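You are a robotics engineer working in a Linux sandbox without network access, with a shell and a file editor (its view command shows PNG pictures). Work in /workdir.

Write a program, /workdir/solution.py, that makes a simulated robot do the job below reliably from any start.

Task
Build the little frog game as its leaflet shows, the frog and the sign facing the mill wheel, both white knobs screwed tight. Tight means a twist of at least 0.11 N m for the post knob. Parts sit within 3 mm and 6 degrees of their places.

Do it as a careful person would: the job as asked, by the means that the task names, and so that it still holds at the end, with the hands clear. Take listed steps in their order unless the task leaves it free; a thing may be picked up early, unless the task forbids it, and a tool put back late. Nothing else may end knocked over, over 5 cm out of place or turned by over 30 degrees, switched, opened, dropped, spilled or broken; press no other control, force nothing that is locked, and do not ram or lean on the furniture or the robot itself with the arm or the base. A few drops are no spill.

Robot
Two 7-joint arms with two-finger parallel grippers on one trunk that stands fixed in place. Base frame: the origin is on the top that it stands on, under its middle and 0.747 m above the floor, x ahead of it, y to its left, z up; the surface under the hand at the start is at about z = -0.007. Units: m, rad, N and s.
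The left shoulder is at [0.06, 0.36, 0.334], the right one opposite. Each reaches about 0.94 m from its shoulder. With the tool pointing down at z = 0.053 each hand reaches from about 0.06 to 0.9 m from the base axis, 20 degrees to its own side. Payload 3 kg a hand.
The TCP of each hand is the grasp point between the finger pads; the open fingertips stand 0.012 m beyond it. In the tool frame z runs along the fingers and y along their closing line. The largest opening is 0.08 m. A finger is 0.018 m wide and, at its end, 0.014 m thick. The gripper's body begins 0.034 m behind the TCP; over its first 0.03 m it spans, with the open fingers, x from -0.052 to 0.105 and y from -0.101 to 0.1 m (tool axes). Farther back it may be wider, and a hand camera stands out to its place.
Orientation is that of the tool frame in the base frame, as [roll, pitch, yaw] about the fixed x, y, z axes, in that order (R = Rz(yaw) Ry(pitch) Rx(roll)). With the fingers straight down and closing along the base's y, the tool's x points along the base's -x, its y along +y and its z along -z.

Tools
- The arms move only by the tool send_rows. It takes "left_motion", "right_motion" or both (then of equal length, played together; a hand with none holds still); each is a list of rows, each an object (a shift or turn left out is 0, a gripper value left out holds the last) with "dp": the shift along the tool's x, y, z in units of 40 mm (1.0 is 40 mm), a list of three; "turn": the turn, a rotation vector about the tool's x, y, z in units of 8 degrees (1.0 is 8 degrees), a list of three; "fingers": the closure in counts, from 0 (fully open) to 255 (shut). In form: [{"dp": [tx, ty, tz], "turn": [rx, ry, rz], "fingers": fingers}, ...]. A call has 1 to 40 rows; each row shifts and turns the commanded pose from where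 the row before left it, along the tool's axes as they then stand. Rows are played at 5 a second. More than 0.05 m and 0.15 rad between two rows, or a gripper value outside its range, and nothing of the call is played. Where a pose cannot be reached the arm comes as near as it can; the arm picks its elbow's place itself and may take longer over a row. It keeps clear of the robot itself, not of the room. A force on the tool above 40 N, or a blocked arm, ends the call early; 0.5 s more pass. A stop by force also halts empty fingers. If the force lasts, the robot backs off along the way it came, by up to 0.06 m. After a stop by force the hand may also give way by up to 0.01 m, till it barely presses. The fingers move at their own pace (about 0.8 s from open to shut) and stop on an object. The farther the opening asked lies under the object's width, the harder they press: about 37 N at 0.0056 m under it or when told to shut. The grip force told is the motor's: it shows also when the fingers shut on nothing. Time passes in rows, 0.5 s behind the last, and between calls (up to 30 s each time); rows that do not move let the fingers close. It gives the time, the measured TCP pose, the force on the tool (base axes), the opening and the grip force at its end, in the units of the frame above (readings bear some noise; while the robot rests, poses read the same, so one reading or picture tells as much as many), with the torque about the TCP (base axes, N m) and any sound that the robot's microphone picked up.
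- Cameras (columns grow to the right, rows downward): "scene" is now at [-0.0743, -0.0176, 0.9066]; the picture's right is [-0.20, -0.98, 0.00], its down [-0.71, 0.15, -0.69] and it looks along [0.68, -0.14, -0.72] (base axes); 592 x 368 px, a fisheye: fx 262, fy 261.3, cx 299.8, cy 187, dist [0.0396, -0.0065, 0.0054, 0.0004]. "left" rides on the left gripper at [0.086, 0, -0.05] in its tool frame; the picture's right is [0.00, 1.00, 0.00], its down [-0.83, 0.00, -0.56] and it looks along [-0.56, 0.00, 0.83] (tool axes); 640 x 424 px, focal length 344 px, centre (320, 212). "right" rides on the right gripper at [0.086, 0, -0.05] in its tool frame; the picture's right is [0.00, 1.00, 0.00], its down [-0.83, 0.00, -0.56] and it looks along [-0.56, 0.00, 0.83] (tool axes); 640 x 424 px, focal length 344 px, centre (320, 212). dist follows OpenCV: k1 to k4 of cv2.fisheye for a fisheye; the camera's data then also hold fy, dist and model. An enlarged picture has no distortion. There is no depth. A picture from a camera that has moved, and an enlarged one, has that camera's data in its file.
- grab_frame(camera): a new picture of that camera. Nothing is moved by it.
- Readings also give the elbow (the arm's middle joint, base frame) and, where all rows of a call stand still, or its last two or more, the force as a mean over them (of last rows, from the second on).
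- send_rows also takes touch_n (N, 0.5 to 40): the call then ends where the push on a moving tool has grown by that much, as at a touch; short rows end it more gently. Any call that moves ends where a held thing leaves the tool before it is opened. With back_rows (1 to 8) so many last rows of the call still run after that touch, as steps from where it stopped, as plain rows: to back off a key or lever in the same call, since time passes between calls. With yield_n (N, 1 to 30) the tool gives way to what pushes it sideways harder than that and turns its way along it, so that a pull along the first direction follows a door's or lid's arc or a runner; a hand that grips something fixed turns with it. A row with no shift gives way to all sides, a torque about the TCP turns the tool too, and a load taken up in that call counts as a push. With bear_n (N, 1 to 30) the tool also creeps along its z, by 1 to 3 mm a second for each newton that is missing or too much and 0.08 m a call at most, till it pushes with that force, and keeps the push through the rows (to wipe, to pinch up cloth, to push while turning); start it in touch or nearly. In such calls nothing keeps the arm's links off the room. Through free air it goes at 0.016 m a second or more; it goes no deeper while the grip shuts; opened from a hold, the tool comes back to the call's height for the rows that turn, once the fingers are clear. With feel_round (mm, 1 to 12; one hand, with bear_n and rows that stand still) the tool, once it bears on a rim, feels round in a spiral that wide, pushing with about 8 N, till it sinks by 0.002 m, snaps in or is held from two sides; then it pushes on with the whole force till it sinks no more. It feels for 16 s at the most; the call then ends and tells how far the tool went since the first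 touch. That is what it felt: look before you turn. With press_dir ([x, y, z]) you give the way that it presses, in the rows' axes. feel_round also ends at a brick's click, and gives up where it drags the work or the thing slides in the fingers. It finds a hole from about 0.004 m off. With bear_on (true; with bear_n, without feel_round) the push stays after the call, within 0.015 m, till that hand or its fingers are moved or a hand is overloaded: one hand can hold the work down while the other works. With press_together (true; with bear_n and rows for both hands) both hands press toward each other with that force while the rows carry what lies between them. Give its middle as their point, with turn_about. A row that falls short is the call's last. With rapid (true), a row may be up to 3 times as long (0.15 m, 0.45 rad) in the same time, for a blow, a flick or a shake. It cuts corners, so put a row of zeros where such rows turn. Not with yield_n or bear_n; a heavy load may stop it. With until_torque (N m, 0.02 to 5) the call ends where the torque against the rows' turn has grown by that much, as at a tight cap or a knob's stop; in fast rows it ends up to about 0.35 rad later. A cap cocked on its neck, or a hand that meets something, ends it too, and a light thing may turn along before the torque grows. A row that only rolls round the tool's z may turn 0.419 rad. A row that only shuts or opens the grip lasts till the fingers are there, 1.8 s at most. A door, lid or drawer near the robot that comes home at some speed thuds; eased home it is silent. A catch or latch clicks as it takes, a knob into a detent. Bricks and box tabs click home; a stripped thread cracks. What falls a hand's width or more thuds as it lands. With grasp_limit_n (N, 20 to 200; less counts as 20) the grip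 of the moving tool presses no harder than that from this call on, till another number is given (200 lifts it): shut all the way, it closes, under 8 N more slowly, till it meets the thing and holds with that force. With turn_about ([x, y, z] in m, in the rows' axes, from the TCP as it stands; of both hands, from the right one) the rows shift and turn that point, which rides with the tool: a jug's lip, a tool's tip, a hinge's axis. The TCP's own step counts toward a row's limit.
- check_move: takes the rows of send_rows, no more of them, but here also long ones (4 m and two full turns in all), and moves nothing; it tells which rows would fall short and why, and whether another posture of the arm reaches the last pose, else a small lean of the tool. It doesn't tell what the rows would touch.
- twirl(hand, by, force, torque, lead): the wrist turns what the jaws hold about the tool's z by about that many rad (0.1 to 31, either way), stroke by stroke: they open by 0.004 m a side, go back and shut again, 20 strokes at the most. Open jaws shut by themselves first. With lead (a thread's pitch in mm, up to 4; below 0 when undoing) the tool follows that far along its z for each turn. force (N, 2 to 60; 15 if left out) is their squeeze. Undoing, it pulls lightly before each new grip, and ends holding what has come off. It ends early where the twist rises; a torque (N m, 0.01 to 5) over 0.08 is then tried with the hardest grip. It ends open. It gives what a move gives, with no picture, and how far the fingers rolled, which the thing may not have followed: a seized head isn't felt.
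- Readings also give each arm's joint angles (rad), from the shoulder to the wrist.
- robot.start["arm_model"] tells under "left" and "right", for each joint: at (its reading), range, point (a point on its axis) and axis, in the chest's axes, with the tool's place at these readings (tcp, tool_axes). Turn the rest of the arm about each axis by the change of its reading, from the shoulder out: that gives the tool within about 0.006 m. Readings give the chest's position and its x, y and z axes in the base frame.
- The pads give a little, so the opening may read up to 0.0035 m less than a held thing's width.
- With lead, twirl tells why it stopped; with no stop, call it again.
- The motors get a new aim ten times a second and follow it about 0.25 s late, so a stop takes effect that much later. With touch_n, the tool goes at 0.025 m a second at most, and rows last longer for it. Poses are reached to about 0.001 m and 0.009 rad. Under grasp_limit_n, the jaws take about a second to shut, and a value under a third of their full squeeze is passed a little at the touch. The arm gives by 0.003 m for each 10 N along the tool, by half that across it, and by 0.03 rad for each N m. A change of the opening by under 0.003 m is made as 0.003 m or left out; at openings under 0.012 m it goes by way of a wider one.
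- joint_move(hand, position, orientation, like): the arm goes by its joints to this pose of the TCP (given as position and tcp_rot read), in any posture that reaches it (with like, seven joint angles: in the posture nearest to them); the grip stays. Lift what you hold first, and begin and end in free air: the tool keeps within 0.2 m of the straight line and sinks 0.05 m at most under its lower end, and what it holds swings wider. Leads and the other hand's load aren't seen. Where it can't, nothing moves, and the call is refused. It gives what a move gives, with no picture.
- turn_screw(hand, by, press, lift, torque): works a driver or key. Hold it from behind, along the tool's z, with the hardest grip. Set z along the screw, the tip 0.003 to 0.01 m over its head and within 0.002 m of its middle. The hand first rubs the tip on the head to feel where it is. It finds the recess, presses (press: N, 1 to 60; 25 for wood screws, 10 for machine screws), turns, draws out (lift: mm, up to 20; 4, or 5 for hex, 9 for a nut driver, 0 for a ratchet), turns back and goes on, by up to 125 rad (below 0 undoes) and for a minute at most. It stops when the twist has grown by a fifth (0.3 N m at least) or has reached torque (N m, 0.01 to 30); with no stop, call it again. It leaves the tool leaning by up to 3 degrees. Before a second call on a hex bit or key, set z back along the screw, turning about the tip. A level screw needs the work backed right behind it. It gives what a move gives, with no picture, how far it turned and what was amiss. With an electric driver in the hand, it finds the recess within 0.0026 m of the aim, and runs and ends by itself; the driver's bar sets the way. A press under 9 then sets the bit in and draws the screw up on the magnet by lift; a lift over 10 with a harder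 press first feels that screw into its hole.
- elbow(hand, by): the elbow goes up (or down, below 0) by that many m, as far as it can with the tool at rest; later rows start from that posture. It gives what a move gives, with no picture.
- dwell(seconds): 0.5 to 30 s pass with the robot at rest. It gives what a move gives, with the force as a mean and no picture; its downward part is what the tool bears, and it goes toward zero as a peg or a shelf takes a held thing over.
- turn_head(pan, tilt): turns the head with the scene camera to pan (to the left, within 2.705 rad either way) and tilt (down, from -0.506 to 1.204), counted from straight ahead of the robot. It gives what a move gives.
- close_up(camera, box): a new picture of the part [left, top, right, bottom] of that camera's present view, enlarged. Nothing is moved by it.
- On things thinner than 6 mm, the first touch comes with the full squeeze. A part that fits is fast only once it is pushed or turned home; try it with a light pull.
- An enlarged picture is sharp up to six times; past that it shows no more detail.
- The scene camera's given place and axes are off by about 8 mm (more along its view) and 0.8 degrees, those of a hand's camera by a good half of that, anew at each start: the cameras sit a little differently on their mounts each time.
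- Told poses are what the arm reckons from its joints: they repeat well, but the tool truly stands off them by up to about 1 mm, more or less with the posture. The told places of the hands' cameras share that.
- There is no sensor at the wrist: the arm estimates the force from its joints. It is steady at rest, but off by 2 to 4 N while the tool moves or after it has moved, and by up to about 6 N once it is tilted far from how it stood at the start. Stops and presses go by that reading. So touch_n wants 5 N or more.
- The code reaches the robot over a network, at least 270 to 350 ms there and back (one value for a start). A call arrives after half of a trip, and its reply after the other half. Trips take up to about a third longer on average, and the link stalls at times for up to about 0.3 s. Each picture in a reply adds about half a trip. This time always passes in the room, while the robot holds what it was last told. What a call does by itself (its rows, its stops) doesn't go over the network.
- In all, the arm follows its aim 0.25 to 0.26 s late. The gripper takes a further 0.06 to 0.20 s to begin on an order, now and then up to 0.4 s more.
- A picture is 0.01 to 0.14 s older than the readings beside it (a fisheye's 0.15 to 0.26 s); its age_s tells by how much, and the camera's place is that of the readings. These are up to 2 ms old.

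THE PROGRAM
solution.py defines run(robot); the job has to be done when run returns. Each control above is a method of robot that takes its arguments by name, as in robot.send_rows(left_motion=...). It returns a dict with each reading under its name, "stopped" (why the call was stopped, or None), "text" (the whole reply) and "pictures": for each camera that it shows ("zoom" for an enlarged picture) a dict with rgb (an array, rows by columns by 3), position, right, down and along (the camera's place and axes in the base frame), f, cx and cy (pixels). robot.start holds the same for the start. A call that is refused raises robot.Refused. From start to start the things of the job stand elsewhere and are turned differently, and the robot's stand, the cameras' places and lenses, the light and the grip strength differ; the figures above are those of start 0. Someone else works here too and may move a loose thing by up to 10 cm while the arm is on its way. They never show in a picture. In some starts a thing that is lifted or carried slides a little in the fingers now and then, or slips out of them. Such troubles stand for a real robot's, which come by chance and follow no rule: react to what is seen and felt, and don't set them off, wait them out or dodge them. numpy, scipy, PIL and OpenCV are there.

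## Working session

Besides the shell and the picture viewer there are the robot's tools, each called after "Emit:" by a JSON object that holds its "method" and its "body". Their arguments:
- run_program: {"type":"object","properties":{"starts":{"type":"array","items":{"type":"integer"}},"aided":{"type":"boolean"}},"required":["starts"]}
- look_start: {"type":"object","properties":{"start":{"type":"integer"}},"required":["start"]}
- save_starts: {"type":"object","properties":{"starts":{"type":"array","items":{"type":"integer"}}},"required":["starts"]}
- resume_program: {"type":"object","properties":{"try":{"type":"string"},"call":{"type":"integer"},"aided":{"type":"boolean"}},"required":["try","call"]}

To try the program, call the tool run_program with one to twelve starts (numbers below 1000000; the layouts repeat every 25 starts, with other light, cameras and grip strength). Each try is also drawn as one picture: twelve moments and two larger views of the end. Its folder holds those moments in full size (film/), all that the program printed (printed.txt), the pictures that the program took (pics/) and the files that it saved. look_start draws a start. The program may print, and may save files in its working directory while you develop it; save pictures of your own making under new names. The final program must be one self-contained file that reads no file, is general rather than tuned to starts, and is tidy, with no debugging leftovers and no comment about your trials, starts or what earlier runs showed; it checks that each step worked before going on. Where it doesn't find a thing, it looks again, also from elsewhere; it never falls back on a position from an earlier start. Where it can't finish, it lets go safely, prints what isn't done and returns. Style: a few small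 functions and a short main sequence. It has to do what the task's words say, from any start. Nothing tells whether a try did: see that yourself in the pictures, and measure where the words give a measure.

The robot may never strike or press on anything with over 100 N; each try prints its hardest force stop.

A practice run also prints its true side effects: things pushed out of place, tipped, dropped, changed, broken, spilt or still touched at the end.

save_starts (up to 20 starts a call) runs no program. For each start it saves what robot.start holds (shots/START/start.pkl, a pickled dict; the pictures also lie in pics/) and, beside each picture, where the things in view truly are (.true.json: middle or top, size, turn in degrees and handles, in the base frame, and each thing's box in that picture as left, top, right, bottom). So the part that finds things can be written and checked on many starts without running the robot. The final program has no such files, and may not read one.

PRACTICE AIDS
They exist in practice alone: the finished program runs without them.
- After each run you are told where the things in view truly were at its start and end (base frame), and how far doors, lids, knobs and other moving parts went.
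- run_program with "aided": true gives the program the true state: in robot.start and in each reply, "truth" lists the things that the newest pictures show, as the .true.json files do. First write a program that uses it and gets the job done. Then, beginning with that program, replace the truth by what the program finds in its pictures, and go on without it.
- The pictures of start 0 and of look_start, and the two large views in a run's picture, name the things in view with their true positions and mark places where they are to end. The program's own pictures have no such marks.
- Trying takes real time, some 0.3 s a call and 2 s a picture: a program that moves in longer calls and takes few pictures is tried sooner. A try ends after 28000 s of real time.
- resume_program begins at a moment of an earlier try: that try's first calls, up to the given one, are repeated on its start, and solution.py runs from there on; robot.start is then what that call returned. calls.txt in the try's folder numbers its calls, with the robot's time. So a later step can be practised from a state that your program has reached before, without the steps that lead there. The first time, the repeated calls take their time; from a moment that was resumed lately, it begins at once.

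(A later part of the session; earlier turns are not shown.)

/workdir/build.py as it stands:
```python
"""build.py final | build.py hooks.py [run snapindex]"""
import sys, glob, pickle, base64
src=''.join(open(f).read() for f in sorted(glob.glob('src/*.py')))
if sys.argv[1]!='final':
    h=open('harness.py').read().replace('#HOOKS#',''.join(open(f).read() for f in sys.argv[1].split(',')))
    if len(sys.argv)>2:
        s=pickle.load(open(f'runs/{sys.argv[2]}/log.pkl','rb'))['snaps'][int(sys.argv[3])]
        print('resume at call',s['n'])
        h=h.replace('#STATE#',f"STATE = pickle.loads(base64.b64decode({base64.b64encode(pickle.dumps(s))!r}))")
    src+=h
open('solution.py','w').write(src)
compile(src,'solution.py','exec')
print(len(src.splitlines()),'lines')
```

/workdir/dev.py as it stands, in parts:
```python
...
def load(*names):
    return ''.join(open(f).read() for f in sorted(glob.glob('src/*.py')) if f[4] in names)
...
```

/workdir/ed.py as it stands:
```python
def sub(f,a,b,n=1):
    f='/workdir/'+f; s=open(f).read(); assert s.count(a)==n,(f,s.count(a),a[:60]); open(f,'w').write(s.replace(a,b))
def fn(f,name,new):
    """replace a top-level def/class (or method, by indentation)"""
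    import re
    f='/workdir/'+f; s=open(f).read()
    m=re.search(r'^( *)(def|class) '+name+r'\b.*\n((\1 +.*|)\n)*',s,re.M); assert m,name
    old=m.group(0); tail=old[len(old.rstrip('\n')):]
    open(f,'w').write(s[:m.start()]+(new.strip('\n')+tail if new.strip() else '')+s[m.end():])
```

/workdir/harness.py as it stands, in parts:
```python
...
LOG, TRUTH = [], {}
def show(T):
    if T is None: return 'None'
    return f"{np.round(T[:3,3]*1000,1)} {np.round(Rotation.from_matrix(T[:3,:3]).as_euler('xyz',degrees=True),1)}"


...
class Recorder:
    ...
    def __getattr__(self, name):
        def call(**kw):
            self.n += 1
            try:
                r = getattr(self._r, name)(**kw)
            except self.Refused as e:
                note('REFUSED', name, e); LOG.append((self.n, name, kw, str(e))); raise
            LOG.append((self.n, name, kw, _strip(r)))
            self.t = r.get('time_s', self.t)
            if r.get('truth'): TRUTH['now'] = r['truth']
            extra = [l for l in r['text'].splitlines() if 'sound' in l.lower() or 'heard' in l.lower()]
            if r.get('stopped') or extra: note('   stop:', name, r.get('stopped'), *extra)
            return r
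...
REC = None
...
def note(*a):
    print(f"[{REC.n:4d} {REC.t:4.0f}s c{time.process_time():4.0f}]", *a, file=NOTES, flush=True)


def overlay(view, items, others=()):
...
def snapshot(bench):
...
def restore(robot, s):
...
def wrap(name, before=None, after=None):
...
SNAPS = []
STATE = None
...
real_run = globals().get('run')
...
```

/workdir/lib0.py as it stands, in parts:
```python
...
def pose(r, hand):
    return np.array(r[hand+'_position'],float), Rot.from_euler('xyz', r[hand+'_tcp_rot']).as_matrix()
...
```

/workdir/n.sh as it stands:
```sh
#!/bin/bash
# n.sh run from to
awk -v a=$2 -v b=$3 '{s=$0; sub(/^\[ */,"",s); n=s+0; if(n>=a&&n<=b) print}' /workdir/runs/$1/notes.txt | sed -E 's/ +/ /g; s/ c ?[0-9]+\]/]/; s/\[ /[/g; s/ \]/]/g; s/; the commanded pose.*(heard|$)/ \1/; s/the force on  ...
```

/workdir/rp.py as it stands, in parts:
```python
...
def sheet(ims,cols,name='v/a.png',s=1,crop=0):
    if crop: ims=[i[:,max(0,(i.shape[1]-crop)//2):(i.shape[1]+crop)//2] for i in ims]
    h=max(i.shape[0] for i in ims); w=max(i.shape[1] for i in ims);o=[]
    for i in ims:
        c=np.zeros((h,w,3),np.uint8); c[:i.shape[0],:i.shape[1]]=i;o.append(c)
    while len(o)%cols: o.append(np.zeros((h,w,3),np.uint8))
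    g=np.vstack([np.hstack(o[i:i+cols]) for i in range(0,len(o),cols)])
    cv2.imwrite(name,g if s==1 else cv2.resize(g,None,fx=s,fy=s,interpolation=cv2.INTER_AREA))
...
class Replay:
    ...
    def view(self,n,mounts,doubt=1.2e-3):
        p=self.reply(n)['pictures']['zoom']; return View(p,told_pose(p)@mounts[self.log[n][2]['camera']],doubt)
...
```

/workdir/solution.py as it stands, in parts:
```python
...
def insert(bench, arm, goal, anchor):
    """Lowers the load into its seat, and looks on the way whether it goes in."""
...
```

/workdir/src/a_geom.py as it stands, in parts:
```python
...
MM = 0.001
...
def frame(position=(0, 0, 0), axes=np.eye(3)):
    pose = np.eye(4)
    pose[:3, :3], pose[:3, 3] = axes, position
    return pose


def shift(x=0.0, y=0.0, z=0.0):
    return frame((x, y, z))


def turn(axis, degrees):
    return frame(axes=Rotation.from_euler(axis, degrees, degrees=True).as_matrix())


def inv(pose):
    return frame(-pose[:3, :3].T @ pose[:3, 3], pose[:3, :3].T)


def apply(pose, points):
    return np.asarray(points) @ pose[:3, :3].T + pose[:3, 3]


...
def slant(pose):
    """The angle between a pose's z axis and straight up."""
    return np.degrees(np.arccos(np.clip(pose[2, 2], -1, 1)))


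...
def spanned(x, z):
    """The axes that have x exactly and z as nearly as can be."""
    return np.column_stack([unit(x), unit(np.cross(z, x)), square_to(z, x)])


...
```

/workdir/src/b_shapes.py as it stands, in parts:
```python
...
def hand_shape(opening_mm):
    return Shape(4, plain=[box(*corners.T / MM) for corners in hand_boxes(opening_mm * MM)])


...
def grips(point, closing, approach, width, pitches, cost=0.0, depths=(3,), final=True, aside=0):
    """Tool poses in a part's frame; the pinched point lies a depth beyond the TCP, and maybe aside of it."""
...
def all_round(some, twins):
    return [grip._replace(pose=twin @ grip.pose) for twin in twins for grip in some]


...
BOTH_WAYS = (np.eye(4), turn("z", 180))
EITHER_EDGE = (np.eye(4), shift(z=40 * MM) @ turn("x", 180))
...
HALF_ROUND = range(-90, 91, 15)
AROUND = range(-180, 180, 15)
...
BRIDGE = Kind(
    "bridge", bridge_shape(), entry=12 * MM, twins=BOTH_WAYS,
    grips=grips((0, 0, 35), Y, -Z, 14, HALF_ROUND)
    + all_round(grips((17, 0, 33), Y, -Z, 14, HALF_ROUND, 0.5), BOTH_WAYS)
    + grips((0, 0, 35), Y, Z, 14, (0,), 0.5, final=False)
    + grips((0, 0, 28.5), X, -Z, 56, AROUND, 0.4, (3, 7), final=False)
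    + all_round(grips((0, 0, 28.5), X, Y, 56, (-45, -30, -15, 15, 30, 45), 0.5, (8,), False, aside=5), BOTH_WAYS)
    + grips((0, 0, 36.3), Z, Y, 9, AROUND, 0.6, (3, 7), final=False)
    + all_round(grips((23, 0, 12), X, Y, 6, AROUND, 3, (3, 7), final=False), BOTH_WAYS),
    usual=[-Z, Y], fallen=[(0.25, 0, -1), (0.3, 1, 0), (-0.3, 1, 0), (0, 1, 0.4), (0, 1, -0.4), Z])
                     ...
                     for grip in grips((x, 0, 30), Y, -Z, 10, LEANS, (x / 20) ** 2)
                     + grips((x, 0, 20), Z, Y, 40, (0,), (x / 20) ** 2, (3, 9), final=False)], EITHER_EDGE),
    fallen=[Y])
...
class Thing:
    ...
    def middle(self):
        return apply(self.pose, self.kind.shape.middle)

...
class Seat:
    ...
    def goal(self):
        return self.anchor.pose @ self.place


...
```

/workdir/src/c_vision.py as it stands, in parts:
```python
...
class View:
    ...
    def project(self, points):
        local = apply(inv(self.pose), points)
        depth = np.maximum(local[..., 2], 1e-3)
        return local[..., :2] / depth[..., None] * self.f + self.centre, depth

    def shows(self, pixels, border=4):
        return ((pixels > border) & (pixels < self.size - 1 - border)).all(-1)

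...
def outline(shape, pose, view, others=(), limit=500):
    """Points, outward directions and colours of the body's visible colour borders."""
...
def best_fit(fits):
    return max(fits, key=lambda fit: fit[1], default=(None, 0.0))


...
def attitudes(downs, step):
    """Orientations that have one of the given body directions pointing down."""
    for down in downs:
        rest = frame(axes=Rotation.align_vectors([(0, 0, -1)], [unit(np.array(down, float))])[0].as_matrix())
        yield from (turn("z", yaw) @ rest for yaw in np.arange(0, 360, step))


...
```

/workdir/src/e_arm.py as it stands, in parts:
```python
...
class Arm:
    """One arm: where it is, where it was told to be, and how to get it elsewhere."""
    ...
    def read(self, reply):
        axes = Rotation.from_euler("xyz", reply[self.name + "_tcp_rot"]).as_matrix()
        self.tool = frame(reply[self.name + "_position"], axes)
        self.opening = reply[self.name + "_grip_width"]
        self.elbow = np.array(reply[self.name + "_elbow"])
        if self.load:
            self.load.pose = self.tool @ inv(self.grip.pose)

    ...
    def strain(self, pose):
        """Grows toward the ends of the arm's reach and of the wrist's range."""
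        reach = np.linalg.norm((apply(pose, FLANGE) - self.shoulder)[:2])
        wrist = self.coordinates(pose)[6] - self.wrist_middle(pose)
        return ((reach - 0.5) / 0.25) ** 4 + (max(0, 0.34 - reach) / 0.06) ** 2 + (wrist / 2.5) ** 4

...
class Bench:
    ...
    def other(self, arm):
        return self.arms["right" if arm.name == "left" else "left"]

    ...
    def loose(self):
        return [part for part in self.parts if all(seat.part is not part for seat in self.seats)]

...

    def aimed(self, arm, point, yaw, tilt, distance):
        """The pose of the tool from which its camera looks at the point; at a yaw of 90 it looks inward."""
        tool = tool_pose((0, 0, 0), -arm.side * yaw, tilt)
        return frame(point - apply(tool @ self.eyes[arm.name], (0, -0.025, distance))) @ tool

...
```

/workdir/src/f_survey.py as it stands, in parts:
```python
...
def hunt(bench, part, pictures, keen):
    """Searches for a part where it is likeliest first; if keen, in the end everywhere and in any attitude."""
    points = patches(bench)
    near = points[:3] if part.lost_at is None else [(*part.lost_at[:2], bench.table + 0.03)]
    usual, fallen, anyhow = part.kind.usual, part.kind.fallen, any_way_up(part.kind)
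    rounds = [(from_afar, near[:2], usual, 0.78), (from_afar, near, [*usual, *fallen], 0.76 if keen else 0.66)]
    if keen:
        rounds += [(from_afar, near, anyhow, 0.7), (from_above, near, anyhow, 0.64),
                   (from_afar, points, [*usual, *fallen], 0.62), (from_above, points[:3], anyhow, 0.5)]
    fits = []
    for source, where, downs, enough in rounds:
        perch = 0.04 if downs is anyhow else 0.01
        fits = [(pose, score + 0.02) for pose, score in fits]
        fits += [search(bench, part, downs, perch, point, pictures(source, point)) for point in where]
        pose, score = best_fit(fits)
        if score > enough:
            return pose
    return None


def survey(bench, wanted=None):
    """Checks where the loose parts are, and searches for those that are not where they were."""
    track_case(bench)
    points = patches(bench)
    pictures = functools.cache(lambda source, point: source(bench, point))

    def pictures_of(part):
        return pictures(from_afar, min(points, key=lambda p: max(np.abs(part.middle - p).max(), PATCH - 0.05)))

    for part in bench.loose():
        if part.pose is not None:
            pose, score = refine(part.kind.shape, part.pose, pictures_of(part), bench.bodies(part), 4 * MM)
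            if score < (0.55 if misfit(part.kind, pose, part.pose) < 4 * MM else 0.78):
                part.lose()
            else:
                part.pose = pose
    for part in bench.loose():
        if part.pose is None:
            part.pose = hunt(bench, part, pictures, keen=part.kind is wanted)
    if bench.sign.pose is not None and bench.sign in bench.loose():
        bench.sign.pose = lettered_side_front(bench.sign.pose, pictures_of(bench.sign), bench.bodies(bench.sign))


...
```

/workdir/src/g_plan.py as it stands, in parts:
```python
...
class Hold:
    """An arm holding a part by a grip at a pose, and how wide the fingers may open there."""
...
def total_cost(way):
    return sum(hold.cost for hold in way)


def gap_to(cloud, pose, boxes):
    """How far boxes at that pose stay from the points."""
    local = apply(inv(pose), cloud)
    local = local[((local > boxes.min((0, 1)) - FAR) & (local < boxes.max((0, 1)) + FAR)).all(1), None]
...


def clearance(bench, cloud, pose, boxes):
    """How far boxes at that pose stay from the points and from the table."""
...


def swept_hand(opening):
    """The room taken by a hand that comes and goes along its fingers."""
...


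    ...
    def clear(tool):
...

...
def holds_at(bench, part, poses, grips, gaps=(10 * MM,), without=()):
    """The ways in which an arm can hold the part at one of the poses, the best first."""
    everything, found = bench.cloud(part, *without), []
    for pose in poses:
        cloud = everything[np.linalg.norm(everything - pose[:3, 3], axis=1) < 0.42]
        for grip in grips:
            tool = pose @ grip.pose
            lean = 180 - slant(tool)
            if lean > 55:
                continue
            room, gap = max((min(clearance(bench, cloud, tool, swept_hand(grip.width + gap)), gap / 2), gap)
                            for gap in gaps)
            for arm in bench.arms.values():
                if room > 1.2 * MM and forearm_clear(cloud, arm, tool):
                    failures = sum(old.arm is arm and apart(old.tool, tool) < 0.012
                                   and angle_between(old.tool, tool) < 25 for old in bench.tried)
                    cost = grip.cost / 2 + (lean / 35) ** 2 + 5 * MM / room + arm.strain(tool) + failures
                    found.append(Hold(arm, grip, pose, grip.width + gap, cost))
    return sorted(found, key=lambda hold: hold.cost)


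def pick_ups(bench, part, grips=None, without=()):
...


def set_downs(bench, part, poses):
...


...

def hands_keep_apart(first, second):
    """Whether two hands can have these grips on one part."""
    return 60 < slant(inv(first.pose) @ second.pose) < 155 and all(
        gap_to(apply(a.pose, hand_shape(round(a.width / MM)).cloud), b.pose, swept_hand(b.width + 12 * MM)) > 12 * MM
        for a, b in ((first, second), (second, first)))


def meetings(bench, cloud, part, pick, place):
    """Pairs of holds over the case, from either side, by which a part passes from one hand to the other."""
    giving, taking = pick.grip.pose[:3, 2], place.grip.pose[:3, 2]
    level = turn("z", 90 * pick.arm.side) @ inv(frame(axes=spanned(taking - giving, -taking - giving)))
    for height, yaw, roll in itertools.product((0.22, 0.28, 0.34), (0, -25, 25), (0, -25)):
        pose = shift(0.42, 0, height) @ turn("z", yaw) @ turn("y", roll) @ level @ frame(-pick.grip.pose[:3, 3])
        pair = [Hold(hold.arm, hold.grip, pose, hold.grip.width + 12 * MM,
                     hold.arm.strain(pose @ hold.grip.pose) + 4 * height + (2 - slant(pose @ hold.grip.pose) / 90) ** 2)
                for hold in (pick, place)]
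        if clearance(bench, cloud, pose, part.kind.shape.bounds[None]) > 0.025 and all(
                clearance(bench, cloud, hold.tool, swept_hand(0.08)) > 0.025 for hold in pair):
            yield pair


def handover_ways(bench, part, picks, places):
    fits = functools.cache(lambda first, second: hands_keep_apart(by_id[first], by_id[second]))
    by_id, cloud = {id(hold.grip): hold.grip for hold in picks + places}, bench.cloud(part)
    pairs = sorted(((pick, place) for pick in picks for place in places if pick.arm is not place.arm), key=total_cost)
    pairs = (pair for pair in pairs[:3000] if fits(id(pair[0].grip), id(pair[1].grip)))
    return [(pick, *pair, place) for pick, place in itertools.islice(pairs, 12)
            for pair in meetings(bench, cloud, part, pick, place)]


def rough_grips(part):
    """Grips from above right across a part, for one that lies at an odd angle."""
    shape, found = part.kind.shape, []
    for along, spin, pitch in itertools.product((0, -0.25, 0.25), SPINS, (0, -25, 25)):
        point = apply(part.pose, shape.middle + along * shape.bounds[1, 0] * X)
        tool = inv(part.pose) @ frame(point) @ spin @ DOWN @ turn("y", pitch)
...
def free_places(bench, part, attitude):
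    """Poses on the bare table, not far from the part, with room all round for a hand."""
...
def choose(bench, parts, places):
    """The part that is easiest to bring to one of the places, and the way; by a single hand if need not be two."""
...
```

```bash
cd /workdir && cat > t2.py <<'E'
exec(open('rp.py').read())
Arm.can_reach=lambda self,*p: max(map(self.strain,p))<6
for s in (0,3,8):
    b=restore(None,pickle.load(open(f'v/snap{s}.pkl','rb')))
    part=max([p for p in b.parts if p.kind is BRIDGE],key=lambda p:slant(p.pose)); seat=b.seats[3]
    print(s,show(part.pose))
    picks=pick_ups(b,part); places=set_downs(b,part,[seat.goal@t for t in BRIDGE.twins])
    gs=list({id(p.grip):p for p in picks[::-1]}.values()); gs.sort(key=lambda p:p.cost)
    for p in gs[:5]:
        best=max((min(gap_to(apply(a.pose, hand_shape(round(a.width / MM)).cloud), c.pose, swept_hand(c.width + 12 * MM)) for a,c in ((p.grip,q.grip),(q.grip,p.grip))),q.cost) for q in places[:40])
        print('  ',round(p.cost,1),show(p.grip.pose),p.grip.width,np.round(best,3))
E
OMP_NUM_THREADS=1 python t2.py
```

```text
0 [ 360.7 -273.1   11.7] [-97.4 -17.4 107.9]
   3.7 [ 1.8 -6.8 36.3] [-90.   0.  15.] 0.009000000000000001 [0.   2.05]
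   4.0 [ 0.  -7.  36.3] [-90.   0.   0.] 0.009000000000000001 [-0.    2.03]
   4.6 [23. -7. 12.] [-90.  90.   0.] 0.006 [0.   2.05]
   4.6 [ 1.8 -6.8 36.3] [  90.    0. -165.] 0.009000000000000001 [0.   2.05]
   4.8 [23.  -6.8 10.2] [  0. -75. -90.] 0.006 [0.01 2.03]
3 [ 317.7 -149.4   10. ] [-91.4   1.1 -86.7]
8 [ 234.7 -222.2   -0.4] [-92.7   0.3 -41.6]
   4.1 [-23.  -7.  12.] [-90. -90.   0.] 0.006 [0.   2.03]
   4.2 [ 0.  -9.  25.7] [180. -75.  90.] 0.056 [-0.01  1.54]
   4.4 [23. -7. 12.] [-90. -90.   0.] 0.006 [0.   2.03]
   4.7 [ 0.  -9.  25.7] [-180.   75.  -90.] 0.056 [-0.01  1.48]
   5.9 [-23.  -7.  12.] [-90.  90.   0.] 0.006 [0.   2.03]<sys>:0: UserWarning: Gimbal lock detected. Setting third angle to zero since it is not possible to uniquely determine all angles.
```

```bash
cd /workdir && cat > t2.py <<'E'
exec(open('rp.py').read())
ims=[]
for s in (0,3,8):
    r=Replay(f'007_start{s}'); sn=pickle.load(open(f'v/snap{s}.pkl','rb')); b=restore(None,sn)
    part=max([p for p in b.parts if p.kind is BRIDGE],key=lambda p:slant(p.pose))
    for cam in ('scene','right'):
        best=None
        for n,e in r.log.items():
            if e[1]=='close_up' and e[2]['camera']==cam:
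                v=r.view(n,sn['mounts']); u,d=v.project(part.middle)
                if v.shows(u,30): best=(v,u,d)
        v,u,d=best; h=int(0.075*v.f/d)
        im=cv2.getRectSubPix(np.uint8(v.rgb[:,:,::-1]),(2*h,2*h),tuple(map(float,u))); k=400/(2*h)
        im=cv2.resize(im,(400,400),interpolation=cv2.INTER_CUBIC)
        for p in (v.project(outline(BRIDGE.shape,part.pose,v)[0][::3])[0]-u)*k+200: cv2.circle(im,(int(p[0]),int(p[1])),1,(255,255,0),-1)
        ims.append(im)
sheet(ims[::2]+ims[1::2],3)
E
OMP_NUM_THREADS=1 python t2.py
```

```text
(no output)
```

View /workdir/v/a.png

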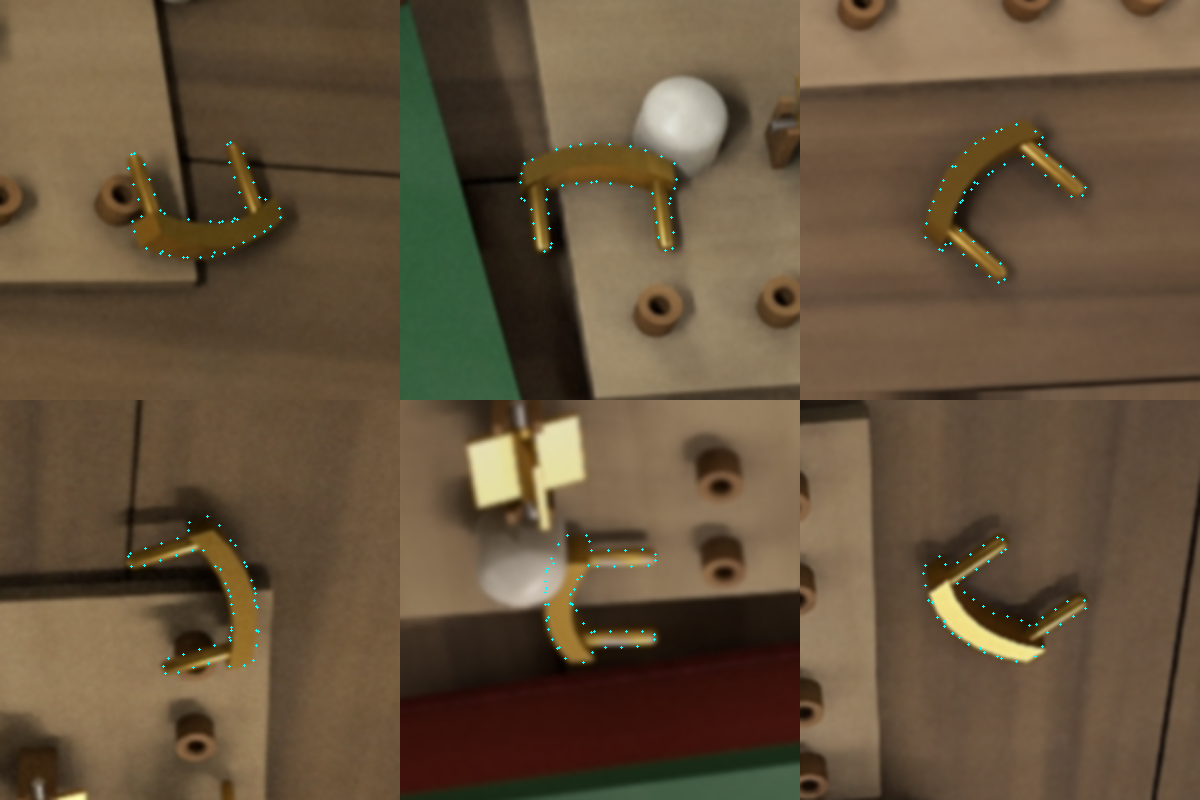

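```bash
cd /workdir && cat > t2.py <<'E'
exec(open('rp.py').read())
import warnings; warnings.simplefilter('ignore')
def gp(p,q): return min(gap_to(apply(a.pose, hand_shape(round(a.width / MM)).cloud), c.pose, swept_hand(c.width + 12 * MM)) for a,c in ((p,q),(q,p)))
tops=grips((0,0,35),Y,-Z,14,(0,))
for pitch in (-45,-30,-15,15,30,45):
  for aside in (5,-5):
    for k,g in enumerate(grips((0,0,28.5),X,Y,56,(pitch,),0.5,(8,),False,aside=aside)):
        low=apply(g.pose,hand_shape(56).cloud)[:,1].max()
        if low<0.012: print(pitch,aside,k,'z axis',np.round(g.pose[:3,2],2),'lowest',round(low*1e3,1),'gaps',[round(gp(g,t)*1e3) for t in tops])
E
OMP_NUM_THREADS=1 python t2.py
```

```text
-45 5 1 z axis [ 0.    0.71 -0.71] lowest 5.7 gaps [-40, -40]
-30 5 0 z axis [ 0.    0.87 -0.5 ] lowest 5.5 gaps [-23, -23]
-30 5 1 z axis [ 0.    0.87 -0.5 ] lowest 5.5 gaps [-22, -22]
-30 -5 0 z axis [ 0.    0.87 -0.5 ] lowest 10.5 gaps [-32, -32]
-30 -5 1 z axis [ 0.    0.87 -0.5 ] lowest 10.5 gaps [-24, -26]
-15 5 0 z axis [ 0.    0.97 -0.26] lowest 4.9 gaps [-20, -20]
-15 5 1 z axis [ 0.    0.97 -0.26] lowest 4.9 gaps [-20, -20]
-15 -5 0 z axis [ 0.    0.97 -0.26] lowest 7.5 gaps [-20, -20]
-15 -5 1 z axis [ 0.    0.97 -0.26] lowest 7.5 gaps [-20, -20]
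15 5 0 z axis [0.   0.97 0.26] lowest 4.9 gaps [-17, -17]
15 5 1 z axis [0.   0.97 0.26] lowest 4.9 gaps [3, 3]
15 -5 0 z axis [0.   0.97 0.26] lowest 7.5 gaps [-17, -17]
15 -5 1 z axis [0.   0.97 0.26] lowest 7.5 gaps [11, 11]
30 5 0 z axis [0.   0.87 0.5 ] lowest 5.5 gaps [-4, -4]
30 5 1 z axis [0.   0.87 0.5 ] lowest 5.5 gaps [13, 13]
30 -5 0 z axis [0.   0.87 0.5 ] lowest 10.5 gaps [-4, -4]
30 -5 1 z axis [0.   0.87 0.5 ] lowest 10.5 gaps [13, 13]
45 5 0 z axis [0.   0.71 0.71] lowest 5.7 gaps [15, 15]
```

```bash
cd /workdir && cat > e1.py <<'E'
from ed import *
sub('src/b_shapes.py','grips=grips((0, 0, 35), Y, -Z, 14, HALF_ROUND)','grips=grips((0, 0, 35), Y, -Z, 14, HALF_ROUND, 0, (3, 6))')
sub('src/b_shapes.py','(-45, -30, -15, 15, 30, 45), 0.5, (8,), False, aside=5)','(30, 45), 0.3, (8, 10), False, aside=5)')
sub('src/b_shapes.py','(3, 9), final=False)], EITHER_EDGE)','(3, 9, 11), final=False)], EITHER_EDGE)')
sub('src/b_shapes.py','''    + grips((0, 0, 36.3), Z, Y, 9, AROUND, 0.6, (3, 7), final=False)
    + all_round(grips((23, 0, 12), X, Y, 6, AROUND, 3, (3, 7), final=False), BOTH_WAYS),''','''    + grips((0, 0, 36.3), Z, Y, 9, AROUND, 0.6, (3, 7, 11), final=False)
    + all_round(grips((23, 0, 12), X, Y, 6, AROUND, 3, (3, 8), final=False), BOTH_WAYS),''')
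fn('src/g_plan.py','hands_keep_apart','''
def gap_between_hands(first, second):
    """How far two hands with these grips on one part stay from each other."""
    if not 60 < slant(inv(first.pose) @ second.pose) < 155:
        return 0.0
    return min(gap_to(apply(a.pose, hand_shape(round(a.width / MM)).cloud), b.pose, swept_hand(b.width + 12 * MM))
               for a, b in ((first, second), (second, first)))
''')
fn('src/g_plan.py','meetings','''
def meetings(bench, cloud, part, pick, place, gap):
    """Pairs of holds over the case, from either side, by which a part passes from one hand to the other."""
    giving, taking = pick.grip.pose[:3, 2], place.grip.pose[:3, 2]
    level = turn("z", 90 * pick.arm.side) @ inv(frame(axes=spanned(taking - giving, -taking - giving)))
    for height, yaw, roll in itertools.product((0.22, 0.28, 0.34), (0, -25, 25), (0, -25)):
        pose = shift(0.42, 0, height) @ turn("z", yaw) @ turn("y", roll) @ level @ frame(-pick.grip.pose[:3, 3])
        pair = [Hold(hold.arm, hold.grip, pose, hold.grip.width + 12 * MM, 4 * height + 20 * MM / gap)
                for hold in (pick, place)]
        for hold in pair:
            hold.cost += hold.arm.strain(hold.tool) + (2 - slant(hold.tool) / 90) ** 2
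        if clearance(bench, cloud, pose, part.kind.shape.bounds[None]) > 0.025 and all(
                clearance(bench, cloud, hold.tool, swept_hand(0.08)) > 0.025 for hold in pair):
            yield pair
''')
fn('src/g_plan.py','handover_ways','''
def handover_ways(bench, part, picks, places):
    cloud, gaps, ways = bench.cloud(part), {}, []
    pairs = [(pick, place) for pick in picks for place in places if pick.arm is not place.arm]
    for pick, place in sorted(pairs, key=total_cost)[:5000]:
        key = id(pick.grip), id(place.grip)
        if key not in gaps:
            gaps[key] = gap_between_hands(pick.grip, place.grip)
        if gaps[key] > 12 * MM:
            ways += [(pick, *pair, place) for pair in meetings(bench, cloud, part, pick, place, gaps[key])]
        if len(ways) > 300:
            break
    return ways
''')
sub('src/e_arm.py','''    def aimed(self''','''    def settled(self, kind, pose):
        """The pose, set right on the table if it is nearly there."""
        gap = apply(pose, kind.shape.cloud)[:, 2].min() - self.table
        return shift(z=-gap) @ pose if gap < 3 * MM else pose

    def aimed(self''')
sub('src/f_survey.py','''            return pose
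    return None''','''            return bench.settled(part.kind, pose)
    return None''')
sub('src/f_survey.py','''                part.pose = pose
''','''                part.pose = bench.settled(part.kind, pose)
''')
sub('src/h_work.py','''    part.pose = pose
    return views''','''    part.pose = bench.settled(part.kind, pose)
    return views''')
E
python e1.py; cat > t3.py <<'E'
exec(open('rp.py').read())
Arm.can_reach=lambda self,*p: max(map(self.strain,p))<6
def ln(h): return 180-slant(h.tool)
def desc(w): return f"{total_cost(w):.1f}"+''.join(h.arm.name[0] for h in w[::2])+' '+'/'.join(f"{ln(h):.0f}" for h in w)+''.join(f" x{h.grip.pose[0,3]*1e3:.0f}" for h in w[::2] if abs(h.grip.pose[0,3])>0.008)
for s in map(int,sys.argv[1:]):
    b=restore(None,pickle.load(open(f'v/snap{s}.pkl','rb')))
    for k,seat in enumerate(b.seats):
        kind=seat.kind; part=next(p for p in b.loose() if p.kind is kind)
        downs={0:[X,Y,(0,.35,1)],1:[(0,1,-1),(.84,0,-.54)],3:[Y],5:[Y],6:[Y],7:[Y],9:[Y,(0,.5,1)]}.get(k,[])
        if downs: places=set_downs(b,part,[seat.goal@t for t in kind.twins])
        for d in downs:
            t0=time.time(); ps=free_places(b,part,next(attitudes([d],400))); o=[]
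            for p in ps[::max(1,len(ps)//3)][:3]:
                part.pose=p; _,way=choose(b,[part],places); o.append(desc(way) if way else 'NO')
            print(s,kind.name,np.round(d,1),len(ps),np.round(part.middle[:2],2),' | '.join(o),round(time.time()-t0),flush=True)
        part.pose,seat.part=seat.goal,part
E
export OMP_NUM_THREADS=1; (timeout 560 python t3.py 0 > v/o1.txt 2>&1 &  timeout 560 python t3.py 3 > v/o2.txt 2>&1; wait); cat v/o1.txt v/o2.txt
```

```text
0 frog [1. 0. 0.] 12 [ 0.42 -0.38] 10.9rl 30/59/59/15 x-13 | 9.0rl 30/59/59/15 x-13 | 10.6lr 30/59/59/15 15
0 frog [0. 1. 0.] 12 [ 0.42 -0.38] NO | NO | NO 5
0 frog [0.  0.4 1. ] 12 [ 0.42 -0.38] 8.1rl 11/75/75/0 | 9.7rl 11/75/75/15 | 8.1rl 11/75/75/0 9
0 mill wheel [ 0  1 -1] 12 [ 0.4  -0.38] 7.5r 45/0 | 7.4r 45/0 | 7.5r 45/0 0
0 mill wheel [ 0.8  0.  -0.5] 12 [ 0.4  -0.38] 3.1r 27/30 | 4.1l 27/30 | 3.8r 27/30 0
0 bridge [0. 1. 0.] 12 [ 0.36 -0.36] 9.6rl 30/60/60/0 | 12.0rl 45/69/69/15 | 9.4lr 30/60/60/0 12
0 side panel [0. 1. 0.] 8 [ 0.34 -0.38] 10.1rl 0/45/45/15 x30 x-16 | 10.5rl 0/45/45/15 x-30 x16 | 10.1rl 0/45/45/15 x-30 x16 14
0 sign [0. 1. 0.] 4 [ 0.42 -0.42] NO | NO | NO 1
0 sun [0. 1. 0.] 12 [ 0.46 -0.38] 11.1rl 15/53/53/0 | 12.0r 45/45 | 11.2rl 15/53/53/0 9
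0 knob [0. 1. 0.] 12 [ 0.36 -0.36] 7.3r 45/45 | 8.7l 45/45 | 7.3r 45/45 1
0 knob [0.  0.5 1. ] 12 [ 0.36 -0.36] NO | NO | NO 5
3 frog [1. 0. 0.] 12 [ 0.5  -0.44] 9.2rl 30/59/59/15 x-13 | 8.9rl 30/59/59/15 x-13 | 10.2rl 30/59/59/15 x-13 16
3 frog [0. 1. 0.] 12 [ 0.5  -0.44] NO | NO | NO 4
3 frog [0.  0.4 1. ] 12 [ 0.5  -0.44] 8.4rl 11/73/73/15 | 9.7rl 11/75/75/15 | 8.4rl 11/73/73/15 9
3 mill wheel [ 0  1 -1] 12 [ 0.5  -0.44] 8.0r 45/0 | 8.2r 30/15 | 7.4r 45/0 0
3 mill wheel [ 0.8  0.  -0.5] 12 [ 0.5  -0.44] 3.2r 27/30 | 3.3r 27/30 | 3.2r 27/30 0
3 bridge [0. 1. 0.] 12 [ 0.5  -0.44] 9.0rl 30/60/60/0 | 11.4rl 30/60/60/0 | 9.2rl 30/60/60/0 10
3 side panel [0. 1. 0.] 4 [ 0.34 -0.44] 10.3rl 0/45/45/15 x30 x-16 | 9.5rl 0/45/45/15 x30 x-16 | 10.3rl 0/45/45/15 x-30 x16 14
3 sign [0. 1. 0.] 12 [0.4 0.3] NO | NO | NO 1
3 sun [0. 1. 0.] 12 [ 0.5  -0.44] 9.4r 45/45 | 11.8r 45/45 | 10.2r 45/45 0
3 knob [0. 1. 0.] 12 [ 0.36 -0.42] 6.4r 45/45 | NO | 6.4r 45/45 3
3 knob [0.  0.5 1. ] 12 [ 0.36 -0.42] NO | NO | NO 4
```

```bash
cd /workdir && cat > e1.py <<'E'
from ed import *
sub('src/g_plan.py','if lean > 55:','if lean > 65:')
E
python e1.py; cat > hk_main.py <<'E'
IMG, FITS = [], []
def _refine_hook(r, shape, start, views, others=(), *a, **k):
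    IMG[:] = [(shape, r, views, others)]; FITS.append((shape, r))
wrap('refine', after=_refine_hook)
def _save(tag, items, views, others):
    ims = [overlay(v, items, others) for v in views]
    ims = [cv2.resize(i, None, fx=424 / i.shape[0], fy=424 / i.shape[0], interpolation=cv2.INTER_AREA) for i in ims]
    cv2.imwrite(f'd{REC.n:04d}_{tag}.jpg', np.hstack([i[:, max(0, i.shape[1] // 2 - 240):i.shape[1] // 2 + 240] for i in ims]))
GOAL, PRE = [np.eye(4)], [None]
def always(name, before, after):
    f = globals()[name]
    def g(*a, **k):
        before(*a, **k)
        try: return f(*a, **k)
        finally: after(*a, **k)
    globals()[name] = g
def _pre(part):
    PRE[0] = part.pose; FITS.clear()
def _report(tag, part, goal, anchor, change=True):
    fits = [r for sh, r in FITS if sh is part.kind.shape]
    if not fits: return
    pose, score = best_fit(fits); _, _, views, others = IMG[0]
    pose = pose if part.pose is None else part.pose
    items = [(part.kind.shape, pose)] + ([(anchor.kind.shape, anchor.pose)] if anchor else [])
    _save(tag[0], items, views, list(others) + items[:1])
    note('  ', tag, show(inv(goal) @ pose), *(['ch', show(inv(PRE[0]) @ pose)] if change else []), round(score, 2), len(fits), 'LOST' * (part.pose is None))
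LOAD = [None]
always('measure_hold', lambda b, arm, anchor=None: (LOAD.__setitem__(0, arm.load), _pre(arm.load)), lambda b, arm, anchor=None: _report('meas', LOAD[0], GOAL[0], anchor))
always('sits_in', lambda b, seat, part: _pre(part), lambda b, seat, part: _report('sits ' + part.kind.name, part, seat.goal, seat.anchor, False))
def _looked(bench, arm, part, earlier):
    _, r, _, others = IMG[0]; pose = r[0] if part.pose is None else part.pose
    _save('l', [(part.kind.shape, pose)], [*earlier, IMG[0][2][-1]], others); note('   look', show(pose), 'ch', show(inv(PRE[0]) @ pose), round(r[1], 2))
always('look_closely', lambda b, a, p, e: _pre(p), _looked)
wrap('search', after=lambda r, b, part, downs, perch, point, views: b.props and note('  search', part.kind.name, len(downs), np.round(point[:2], 2), show(r[0]), round(r[1], 2)))
wrap('find_props', after=lambda r, b: [note('  at', t.kind.name, show(t.pose)) for t in (b.case, *b.parts, *b.props)])
wrap('take', before=lambda b, part, u: note('TAKE', part.kind.name, u.arm.name, 'cost', round(u.cost, 1), 'grip', show(u.grip.pose), 'lean', round(180 - slant(u.tool)), 'open', round(u.opening * 1000)),
     after=lambda r, b, part, u: note('   held', u.arm.opening))
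def _goal(goal):
    GOAL[0] = goal; note('GOAL', show(goal))
wrap('insert', before=lambda b, arm, goal, anchor: _goal(goal)); wrap('set_aside', before=lambda b, part, way: (note('ASIDE'), _goal(way[-1].pose)))
wrap('lay_down', before=lambda b, arm: note('LAY'))
wrap('watch', after=lambda r, b, arm, *a: note('   watch', arm.name, show(arm.tool)))
wrap('lower', after=lambda r, arm, goal, height, *a, **k: note('   lower', round(height * 1000, 1), r, 'at', show(inv(goal) @ arm.tool @ inv(arm.grip.pose)), 'F', LOG[-1][3][arm.name + '_ft_force']))
def _fill(b, seat):
    note('SNAP', len(SNAPS), seat.kind.name); SNAPS.append(snapshot(b))
wrap('fill', before=_fill)
import builtins, warnings
warnings.simplefilter('ignore')
def print(*a, **k):
    if k: return builtins.print(*a, **k)
    note('PRINT', *a); builtins.print(f'{REC.n}:', *a)
def dev_run(robot):
    if STATE:
        bench = restore(robot, STATE)
        globals().update(Bench=lambda robot: bench, get_ready=lambda b: None, find_props=lambda b: None)
    real_run(robot)
E
python - <<'E'
import sys; sys.path.insert(0,'/workdir')
from ed import *
sub('harness.py',"""            if r.get('stopped') or extra: note""","""            if name == 'twirl': note('   twirl', r.get('fingers rolled'), r.get('strokes'), r[kw['hand'] + '_position'])
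            if r.get('stopped') or extra: note""")
E
python build.py hk_main.py; python -m pyflakes solution.py 2>/dev/null | head
```

```text
1784 lines
```

Emit:
{"method": "run_program", "body": {"starts": [0,3,9]}}

```text
start 0: the program ran to its end; ended at 1423 s after 574 calls; force stops 0; side effects: none; picture: runs/011_start0/film.png
truly, at the start (base frame, m): frog game case middle [0.376, 0.093, 0.078], turned -92.0 degrees; sign panel middle [0.456, 0.361, 0.057], turned -92.0 degrees; side panel middle [0.336, 0.365, 0.022], turned -92.0 degrees; side panel middle [0.396, 0.363, 0.022], turned -92.0 degrees; brass frog middle [0.461, -0.109, 0.028], turned -87.0 degrees; brass bridge middle [0.332, -0.147, 0.022], turned -114.0 degrees; brass bridge middle [0.341, -0.279, 0.009], turned 108.0 degrees; mill wheel middle [0.401, -0.167, 0.024], turned -87.0 degrees; brass sun middle [0.474, -0.219, 0.035], turned -87.0 degrees; post knob middle [0.314, -0.073, 0.018], turned 88.0 degrees; post knob middle [0.449, -0.284, 0.013], turned 179.0 degrees; pump piston leaflet middle [0.679, -0.188, 0.125], turned -92.0 degrees; frog game leaflet middle [0.685, 0.401, 0.125], turned -92.0 degrees; figure board middle [0.406, -0.167, 0.012], turned -87.0 degrees; panel rack middle [0.396, 0.363, 0.004], turned -92.0 degrees
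truly, at the end (base frame, m): frog game case middle [0.375, 0.093, 0.078], turned -92.0 degrees; sign panel middle [0.484, 0.089, 0.108], turned -92.0 degrees; side panel middle [0.372, -0.025, 0.073], turned 178.0 degrees; side panel middle [0.38, 0.211, 0.073], turned 178.0 degrees; brass frog middle [0.408, 0.092, 0.079], turned -93.0 degrees; brass bridge middle [0.318, 0.025, 0.073], turned -92.0 degrees; brass bridge middle [0.323, 0.165, 0.073], turned -92.0 degrees; mill wheel middle [0.32, 0.095, 0.075], turned -92.0 degrees; brass sun middle [0.484, 0.089, 0.184], turned -92.0 degrees; post knob middle [0.488, 0.207, 0.169], turned 46.0 degrees; post knob middle [0.479, -0.029, 0.169], turned 175.0 degrees
574: The frog game is built.

start 3: the program ran to its end; ended at 2037 s after 915 calls; force stops 0; side effects: none; picture: runs/011_start3/film.png
truly, at the start (base frame, m): frog game case middle [0.268, 0.02, 0.078], turned -167.0 degrees; sign panel middle [0.373, 0.296, 0.056], turned -84.0 degrees; side panel middle [0.254, 0.283, 0.021], turned -84.0 degrees; side panel middle [0.313, 0.289, 0.021], turned -84.0 degrees; brass frog middle [0.48, -0.188, 0.025], turned -14.0 degrees; brass bridge middle [0.338, -0.148, 0.008], turned 94.0 degrees; brass bridge middle [0.282, -0.363, 0.013], turned -179.0 degrees; mill wheel middle [0.367, -0.238, 0.023], turned -84.0 degrees; brass sun middle [0.444, -0.285, 0.034], turned -84.0 degrees; post knob middle [0.369, -0.179, 0.017], turned 0.0 degrees; post knob middle [0.402, -0.337, 0.017], turned 174.0 degrees; frog game leaflet middle [0.549, 0.248, 0.125], turned -90.0 degrees; pump piston leaflet middle [0.676, -0.213, 0.125], turned -84.0 degrees; figure board middle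 [0.373, -0.237, 0.011], turned -84.0 degrees
truly, at the end (base frame, m): frog game case middle [0.267, 0.02, 0.078], turned -167.0 degrees; sign panel middle [0.292, -0.086, 0.107], turned -167.0 degrees; side panel middle [0.153, -0.007, 0.072], turned -77.0 degrees; side panel middle [0.382, 0.047, 0.072], turned 103.0 degrees; brass frog middle [0.275, -0.012, 0.079], turned -166.0 degrees; brass bridge middle [0.323, 0.089, 0.073], turned 13.0 degrees; brass bridge middle [0.187, 0.058, 0.073], turned 13.0 degrees; mill wheel middle [0.255, 0.074, 0.074], turned -167.0 degrees; brass sun middle [0.292, -0.086, 0.183], turned -167.0 degrees; post knob middle [0.407, -0.059, 0.168], turned -43.0 degrees; post knob middle [0.176, -0.112, 0.168], turned 94.0 degrees
50: Trouble: the frog is not where it was seen.
171: Trouble: the right hand was stopped on its way.
291: Trouble: the left hand was stopped on its way.
609: Trouble: the right hand was stopped on its way.
915: The frog game is built.

start 9: the program ran to its end; ended at 1433 s after 601 calls; force stops 0; side effects: none; picture: runs/011_start9/film.png
truly, at the start (base frame, m): frog game case middle [0.342, 0.062, 0.079], turned -84.0 degrees; sign panel middle [0.412, 0.334, 0.057], turned -83.0 degrees; side panel middle [0.293, 0.321, 0.022], turned -83.0 degrees; side panel middle [0.353, 0.327, 0.022], turned -83.0 degrees; brass frog middle [0.463, -0.156, 0.029], turned 22.0 degrees; brass bridge middle [0.304, -0.148, 0.023], turned 177.0 degrees; brass bridge middle [0.296, -0.282, 0.023], turned -94.0 degrees; mill wheel middle [0.363, -0.232, 0.025], turned -94.0 degrees; brass sun middle [0.43, -0.291, 0.035], turned -94.0 degrees; post knob middle [0.369, -0.154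, 0.018], turned -94.0 degrees; post knob middle [0.477, -0.29, 0.015], turned -74.0 degrees; pump piston leaflet middle [0.683, -0.173, 0.126], turned -84.0 degrees; frog game leaflet middle [0.579, 0.423, 0.126], turned -84.0 degrees; figure board middle [0.369, -0.232, 0.012], turned -94.0 degrees
truly, at the end (base frame, m): frog game case middle [0.342, 0.062, 0.079], turned -84.0 degrees; sign panel middle [0.449, 0.073, 0.108], turned -84.0 degrees; side panel middle [0.355, -0.055, 0.073], turned -174.0 degrees; side panel middle [0.33, 0.18, 0.073], turned -174.0 degrees; brass frog middle [0.375, 0.066, 0.08], turned -84.0 degrees; brass bridge middle [0.295, -0.014, 0.074], turned -84.0 degrees; brass bridge middle [0.28, 0.125, 0.074], turned -84.0 degrees; mill wheel middle [0.288, 0.056, 0.076], turned -84.0 degrees; brass sun middle [0.449, 0.073, 0.184], turned -84.0 degrees; post knob middle [0.462, -0.044, 0.17], turned -85.0 degrees; post knob middle [0.437, 0.191, 0.17], turned 10.0 degrees; frog game leaflet middle [0.579, 0.423, 0.126], turned -84.0 degrees
181: Trouble: the left hand was stopped on its way.
246: Trouble: the right hand was stopped on its way.
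601: The frog game is built.
```

```bash
cd /workdir && cp -r src src_011; ls runs/011_start3 | grep -v jpg; ls runs/011_start3/film | tr '\n' ' '; ./n.sh 011_start3 0 999 | grep -E "SNAP|PRINT|TAKE|LAY|ASIDE|twirl|stop" | grep -v "TOUCH *$" | cut -c1-130
```

```text
calls.txt
film
film.png
log.pkl
notes.txt
pics
printed.txt
solution.py
00_0s.png 01_35s.png 02_129s.png 03_196s.png 04_274s.png 05_428s.png 06_649s.png 07_1027s.png 08_1201s.png 09_1402s.png 10_1775s.png 11_2037s.png [36 59s] SNAP 0 frog
[44 59s] TAKE frog right cost 1.3 grip [0. -2. 33.] [180. 0. 180.] lean 16 open 69
[50 142s] PRINT Trouble: the frog is not where it was seen.
[53 150s] SNAP 1 frog
[63 150s] TAKE frog right cost 1.7 grip [-0.8 -2. 27.9] [180. -15. 0.] lean 17 open 69
[99 233s] SNAP 2 mill wheel
[107 233s] TAKE mill wheel left cost 1.0 grip [0. 0. 18.] [180. 0. 0.] lean 15 open 19
[143 303s] SNAP 3 bridge
[161 303s] TAKE bridge right cost 1.7 grip [1.5 0. 37.6] [180. -30. 180.] lean 30 open 30
[171 342s] PRINT Trouble: the right hand was stopped on its way.
[171 342s] LAY
[196 386s] SNAP 4 bridge
[206 386s] TAKE bridge right cost 0.7 grip [0. 0. 38.] [180. 0. 180.] lean 1 open 30
[241 456s] SNAP 5 bridge
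[249 456s] TAKE bridge left cost 2.3 grip [2.8 -10.6 36.3] [90. 0. -165.] lean 16 open 25
[259 505s] LAY
[278 529s] SNAP 6 bridge
[288 529s] TAKE bridge left cost 2.8 grip [2.8 -10.6 36.3] [90. 0. -165.] lean 16 open 25
[291 573s] PRINT Trouble: the left hand was stopped on its way.
[303 583s] SNAP 7 bridge
[311 583s] TAKE bridge left cost 3.4 grip [2.8 -10.6 36.3] [-90. 0. 15.] lean 16 open 25
[321 638s] LAY
[340 662s] SNAP 8 bridge
[350 662s] TAKE bridge left cost 3.8 grip [2.8 -10.6 36.3] [90. 0. -165.] lean 16 open 25
[360 719s] LAY
[379 743s] SNAP 9 bridge
[389 743s] TAKE bridge right cost 3.0 grip [-6.2 -14.8 34.9] [-97.5 -21.3 25.5] lean 25 open 29
[398 796s] LAY
[405 812s] SNAP 10 bridge
[418 812s] TAKE bridge right cost 2.7 grip [0. -11.2 27.8] [0. 60. 90.] lean 26 open 63
[430 878s] TAKE bridge left cost 2.7 grip [0. 0. 41.] [180. 0. 180.] lean 60 open 26
[471 952s] SNAP 11 side panel
[480 952s] ASIDE
[480 952s] TAKE knob right cost 1.0 grip [0. 0. 24.] [-180. 0. -165.] lean 8 open 48
[501 1009s] SNAP 12 side panel
[513 1009s] TAKE side panel right cost 1.3 grip [-15. 0. 33.] [180. 0. 0.] lean 0 open 26
[558 1102s] SNAP 13 side panel
[570 1102s] ASIDE
[570 1102s] TAKE sign left cost 1.0 grip [0. 0. 105.] [180. 0. 180.] lean 0 open 28
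[592 1156s] SNAP 14 side panel
[606 1156s] TAKE side panel right cost 3.8 grip [30.8 0. 32.9] [180. -15. 180.] lean 15 open 26
[609 1180s] PRINT Trouble: the right hand was stopped on its way.
[626 1189s] SNAP 15 side panel
[640 1189s] TAKE side panel left cost 2.3 grip [16.5 0. 32.6] [180. -30. 180.] lean 30 open 26
[676 1285s] SNAP 16 sign
[688 1285s] TAKE sign left cost 2.4 grip [0. 0. 105.] [180. 0. 180.] lean 0 open 28
[725 1363s] SNAP 17 sun
[735 1363s] TAKE sun right cost 0.7 grip [0. 0. 53.] [180. 0. 0.] lean 0 open 24
[772 1433s] SNAP 18 knob
[778 1433s] TAKE knob left cost 2.0 grip [0. 0. 24.] [-180. 0. -165.] lean 2 open 48
[821 1571s] twirl 12.008 6 [0.1772, -0.1123, 0.179]
[822 1620s] twirl 12.008 5 [0.1767, -0.1119, 0.1766]
[823 1686s] twirl 12.008 6 [0.1772, -0.1122, 0.1752]
[824 1711s] twirl 2.025 3 [0.1772, -0.1119, 0.1748]
[824 1711s] stop: twirl the twist at the wrist rose to the torque asked for
[826 1726s] twirl 0.035 2 [0.1773, -0.1122, 0.1765]
[826 1726s] stop: twirl the twist at the wrist rose to the torque asked for
[835 1743s] SNAP 19 knob
[839 1743s] TAKE knob right cost 0.7 grip [0. 0. 24.] [180. 0. 165.] lean 2 open 48
[871 1854s] twirl 12.008 5 [0.4067, -0.059, 0.1794]
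[872 1907s] twirl 12.008 5 [0.4066, -0.0592, 0.1766]
[873 1960s] twirl 12.008 5 [0.4066, -0.059, 0.1751]
[874 1986s] twirl 1.815 4 [0.4063, -0.0592, 0.1746]
[874 1986s] stop: twirl the twist at the wrist rose to the torque asked for
[876 2001s] twirl 0.035 2 [0.4062, -0.0589, 0.1761]
[876 2001s] stop: twirl the twist at the wrist rose to the torque asked for
[915 2017s] PRINT The frog game is built.
```

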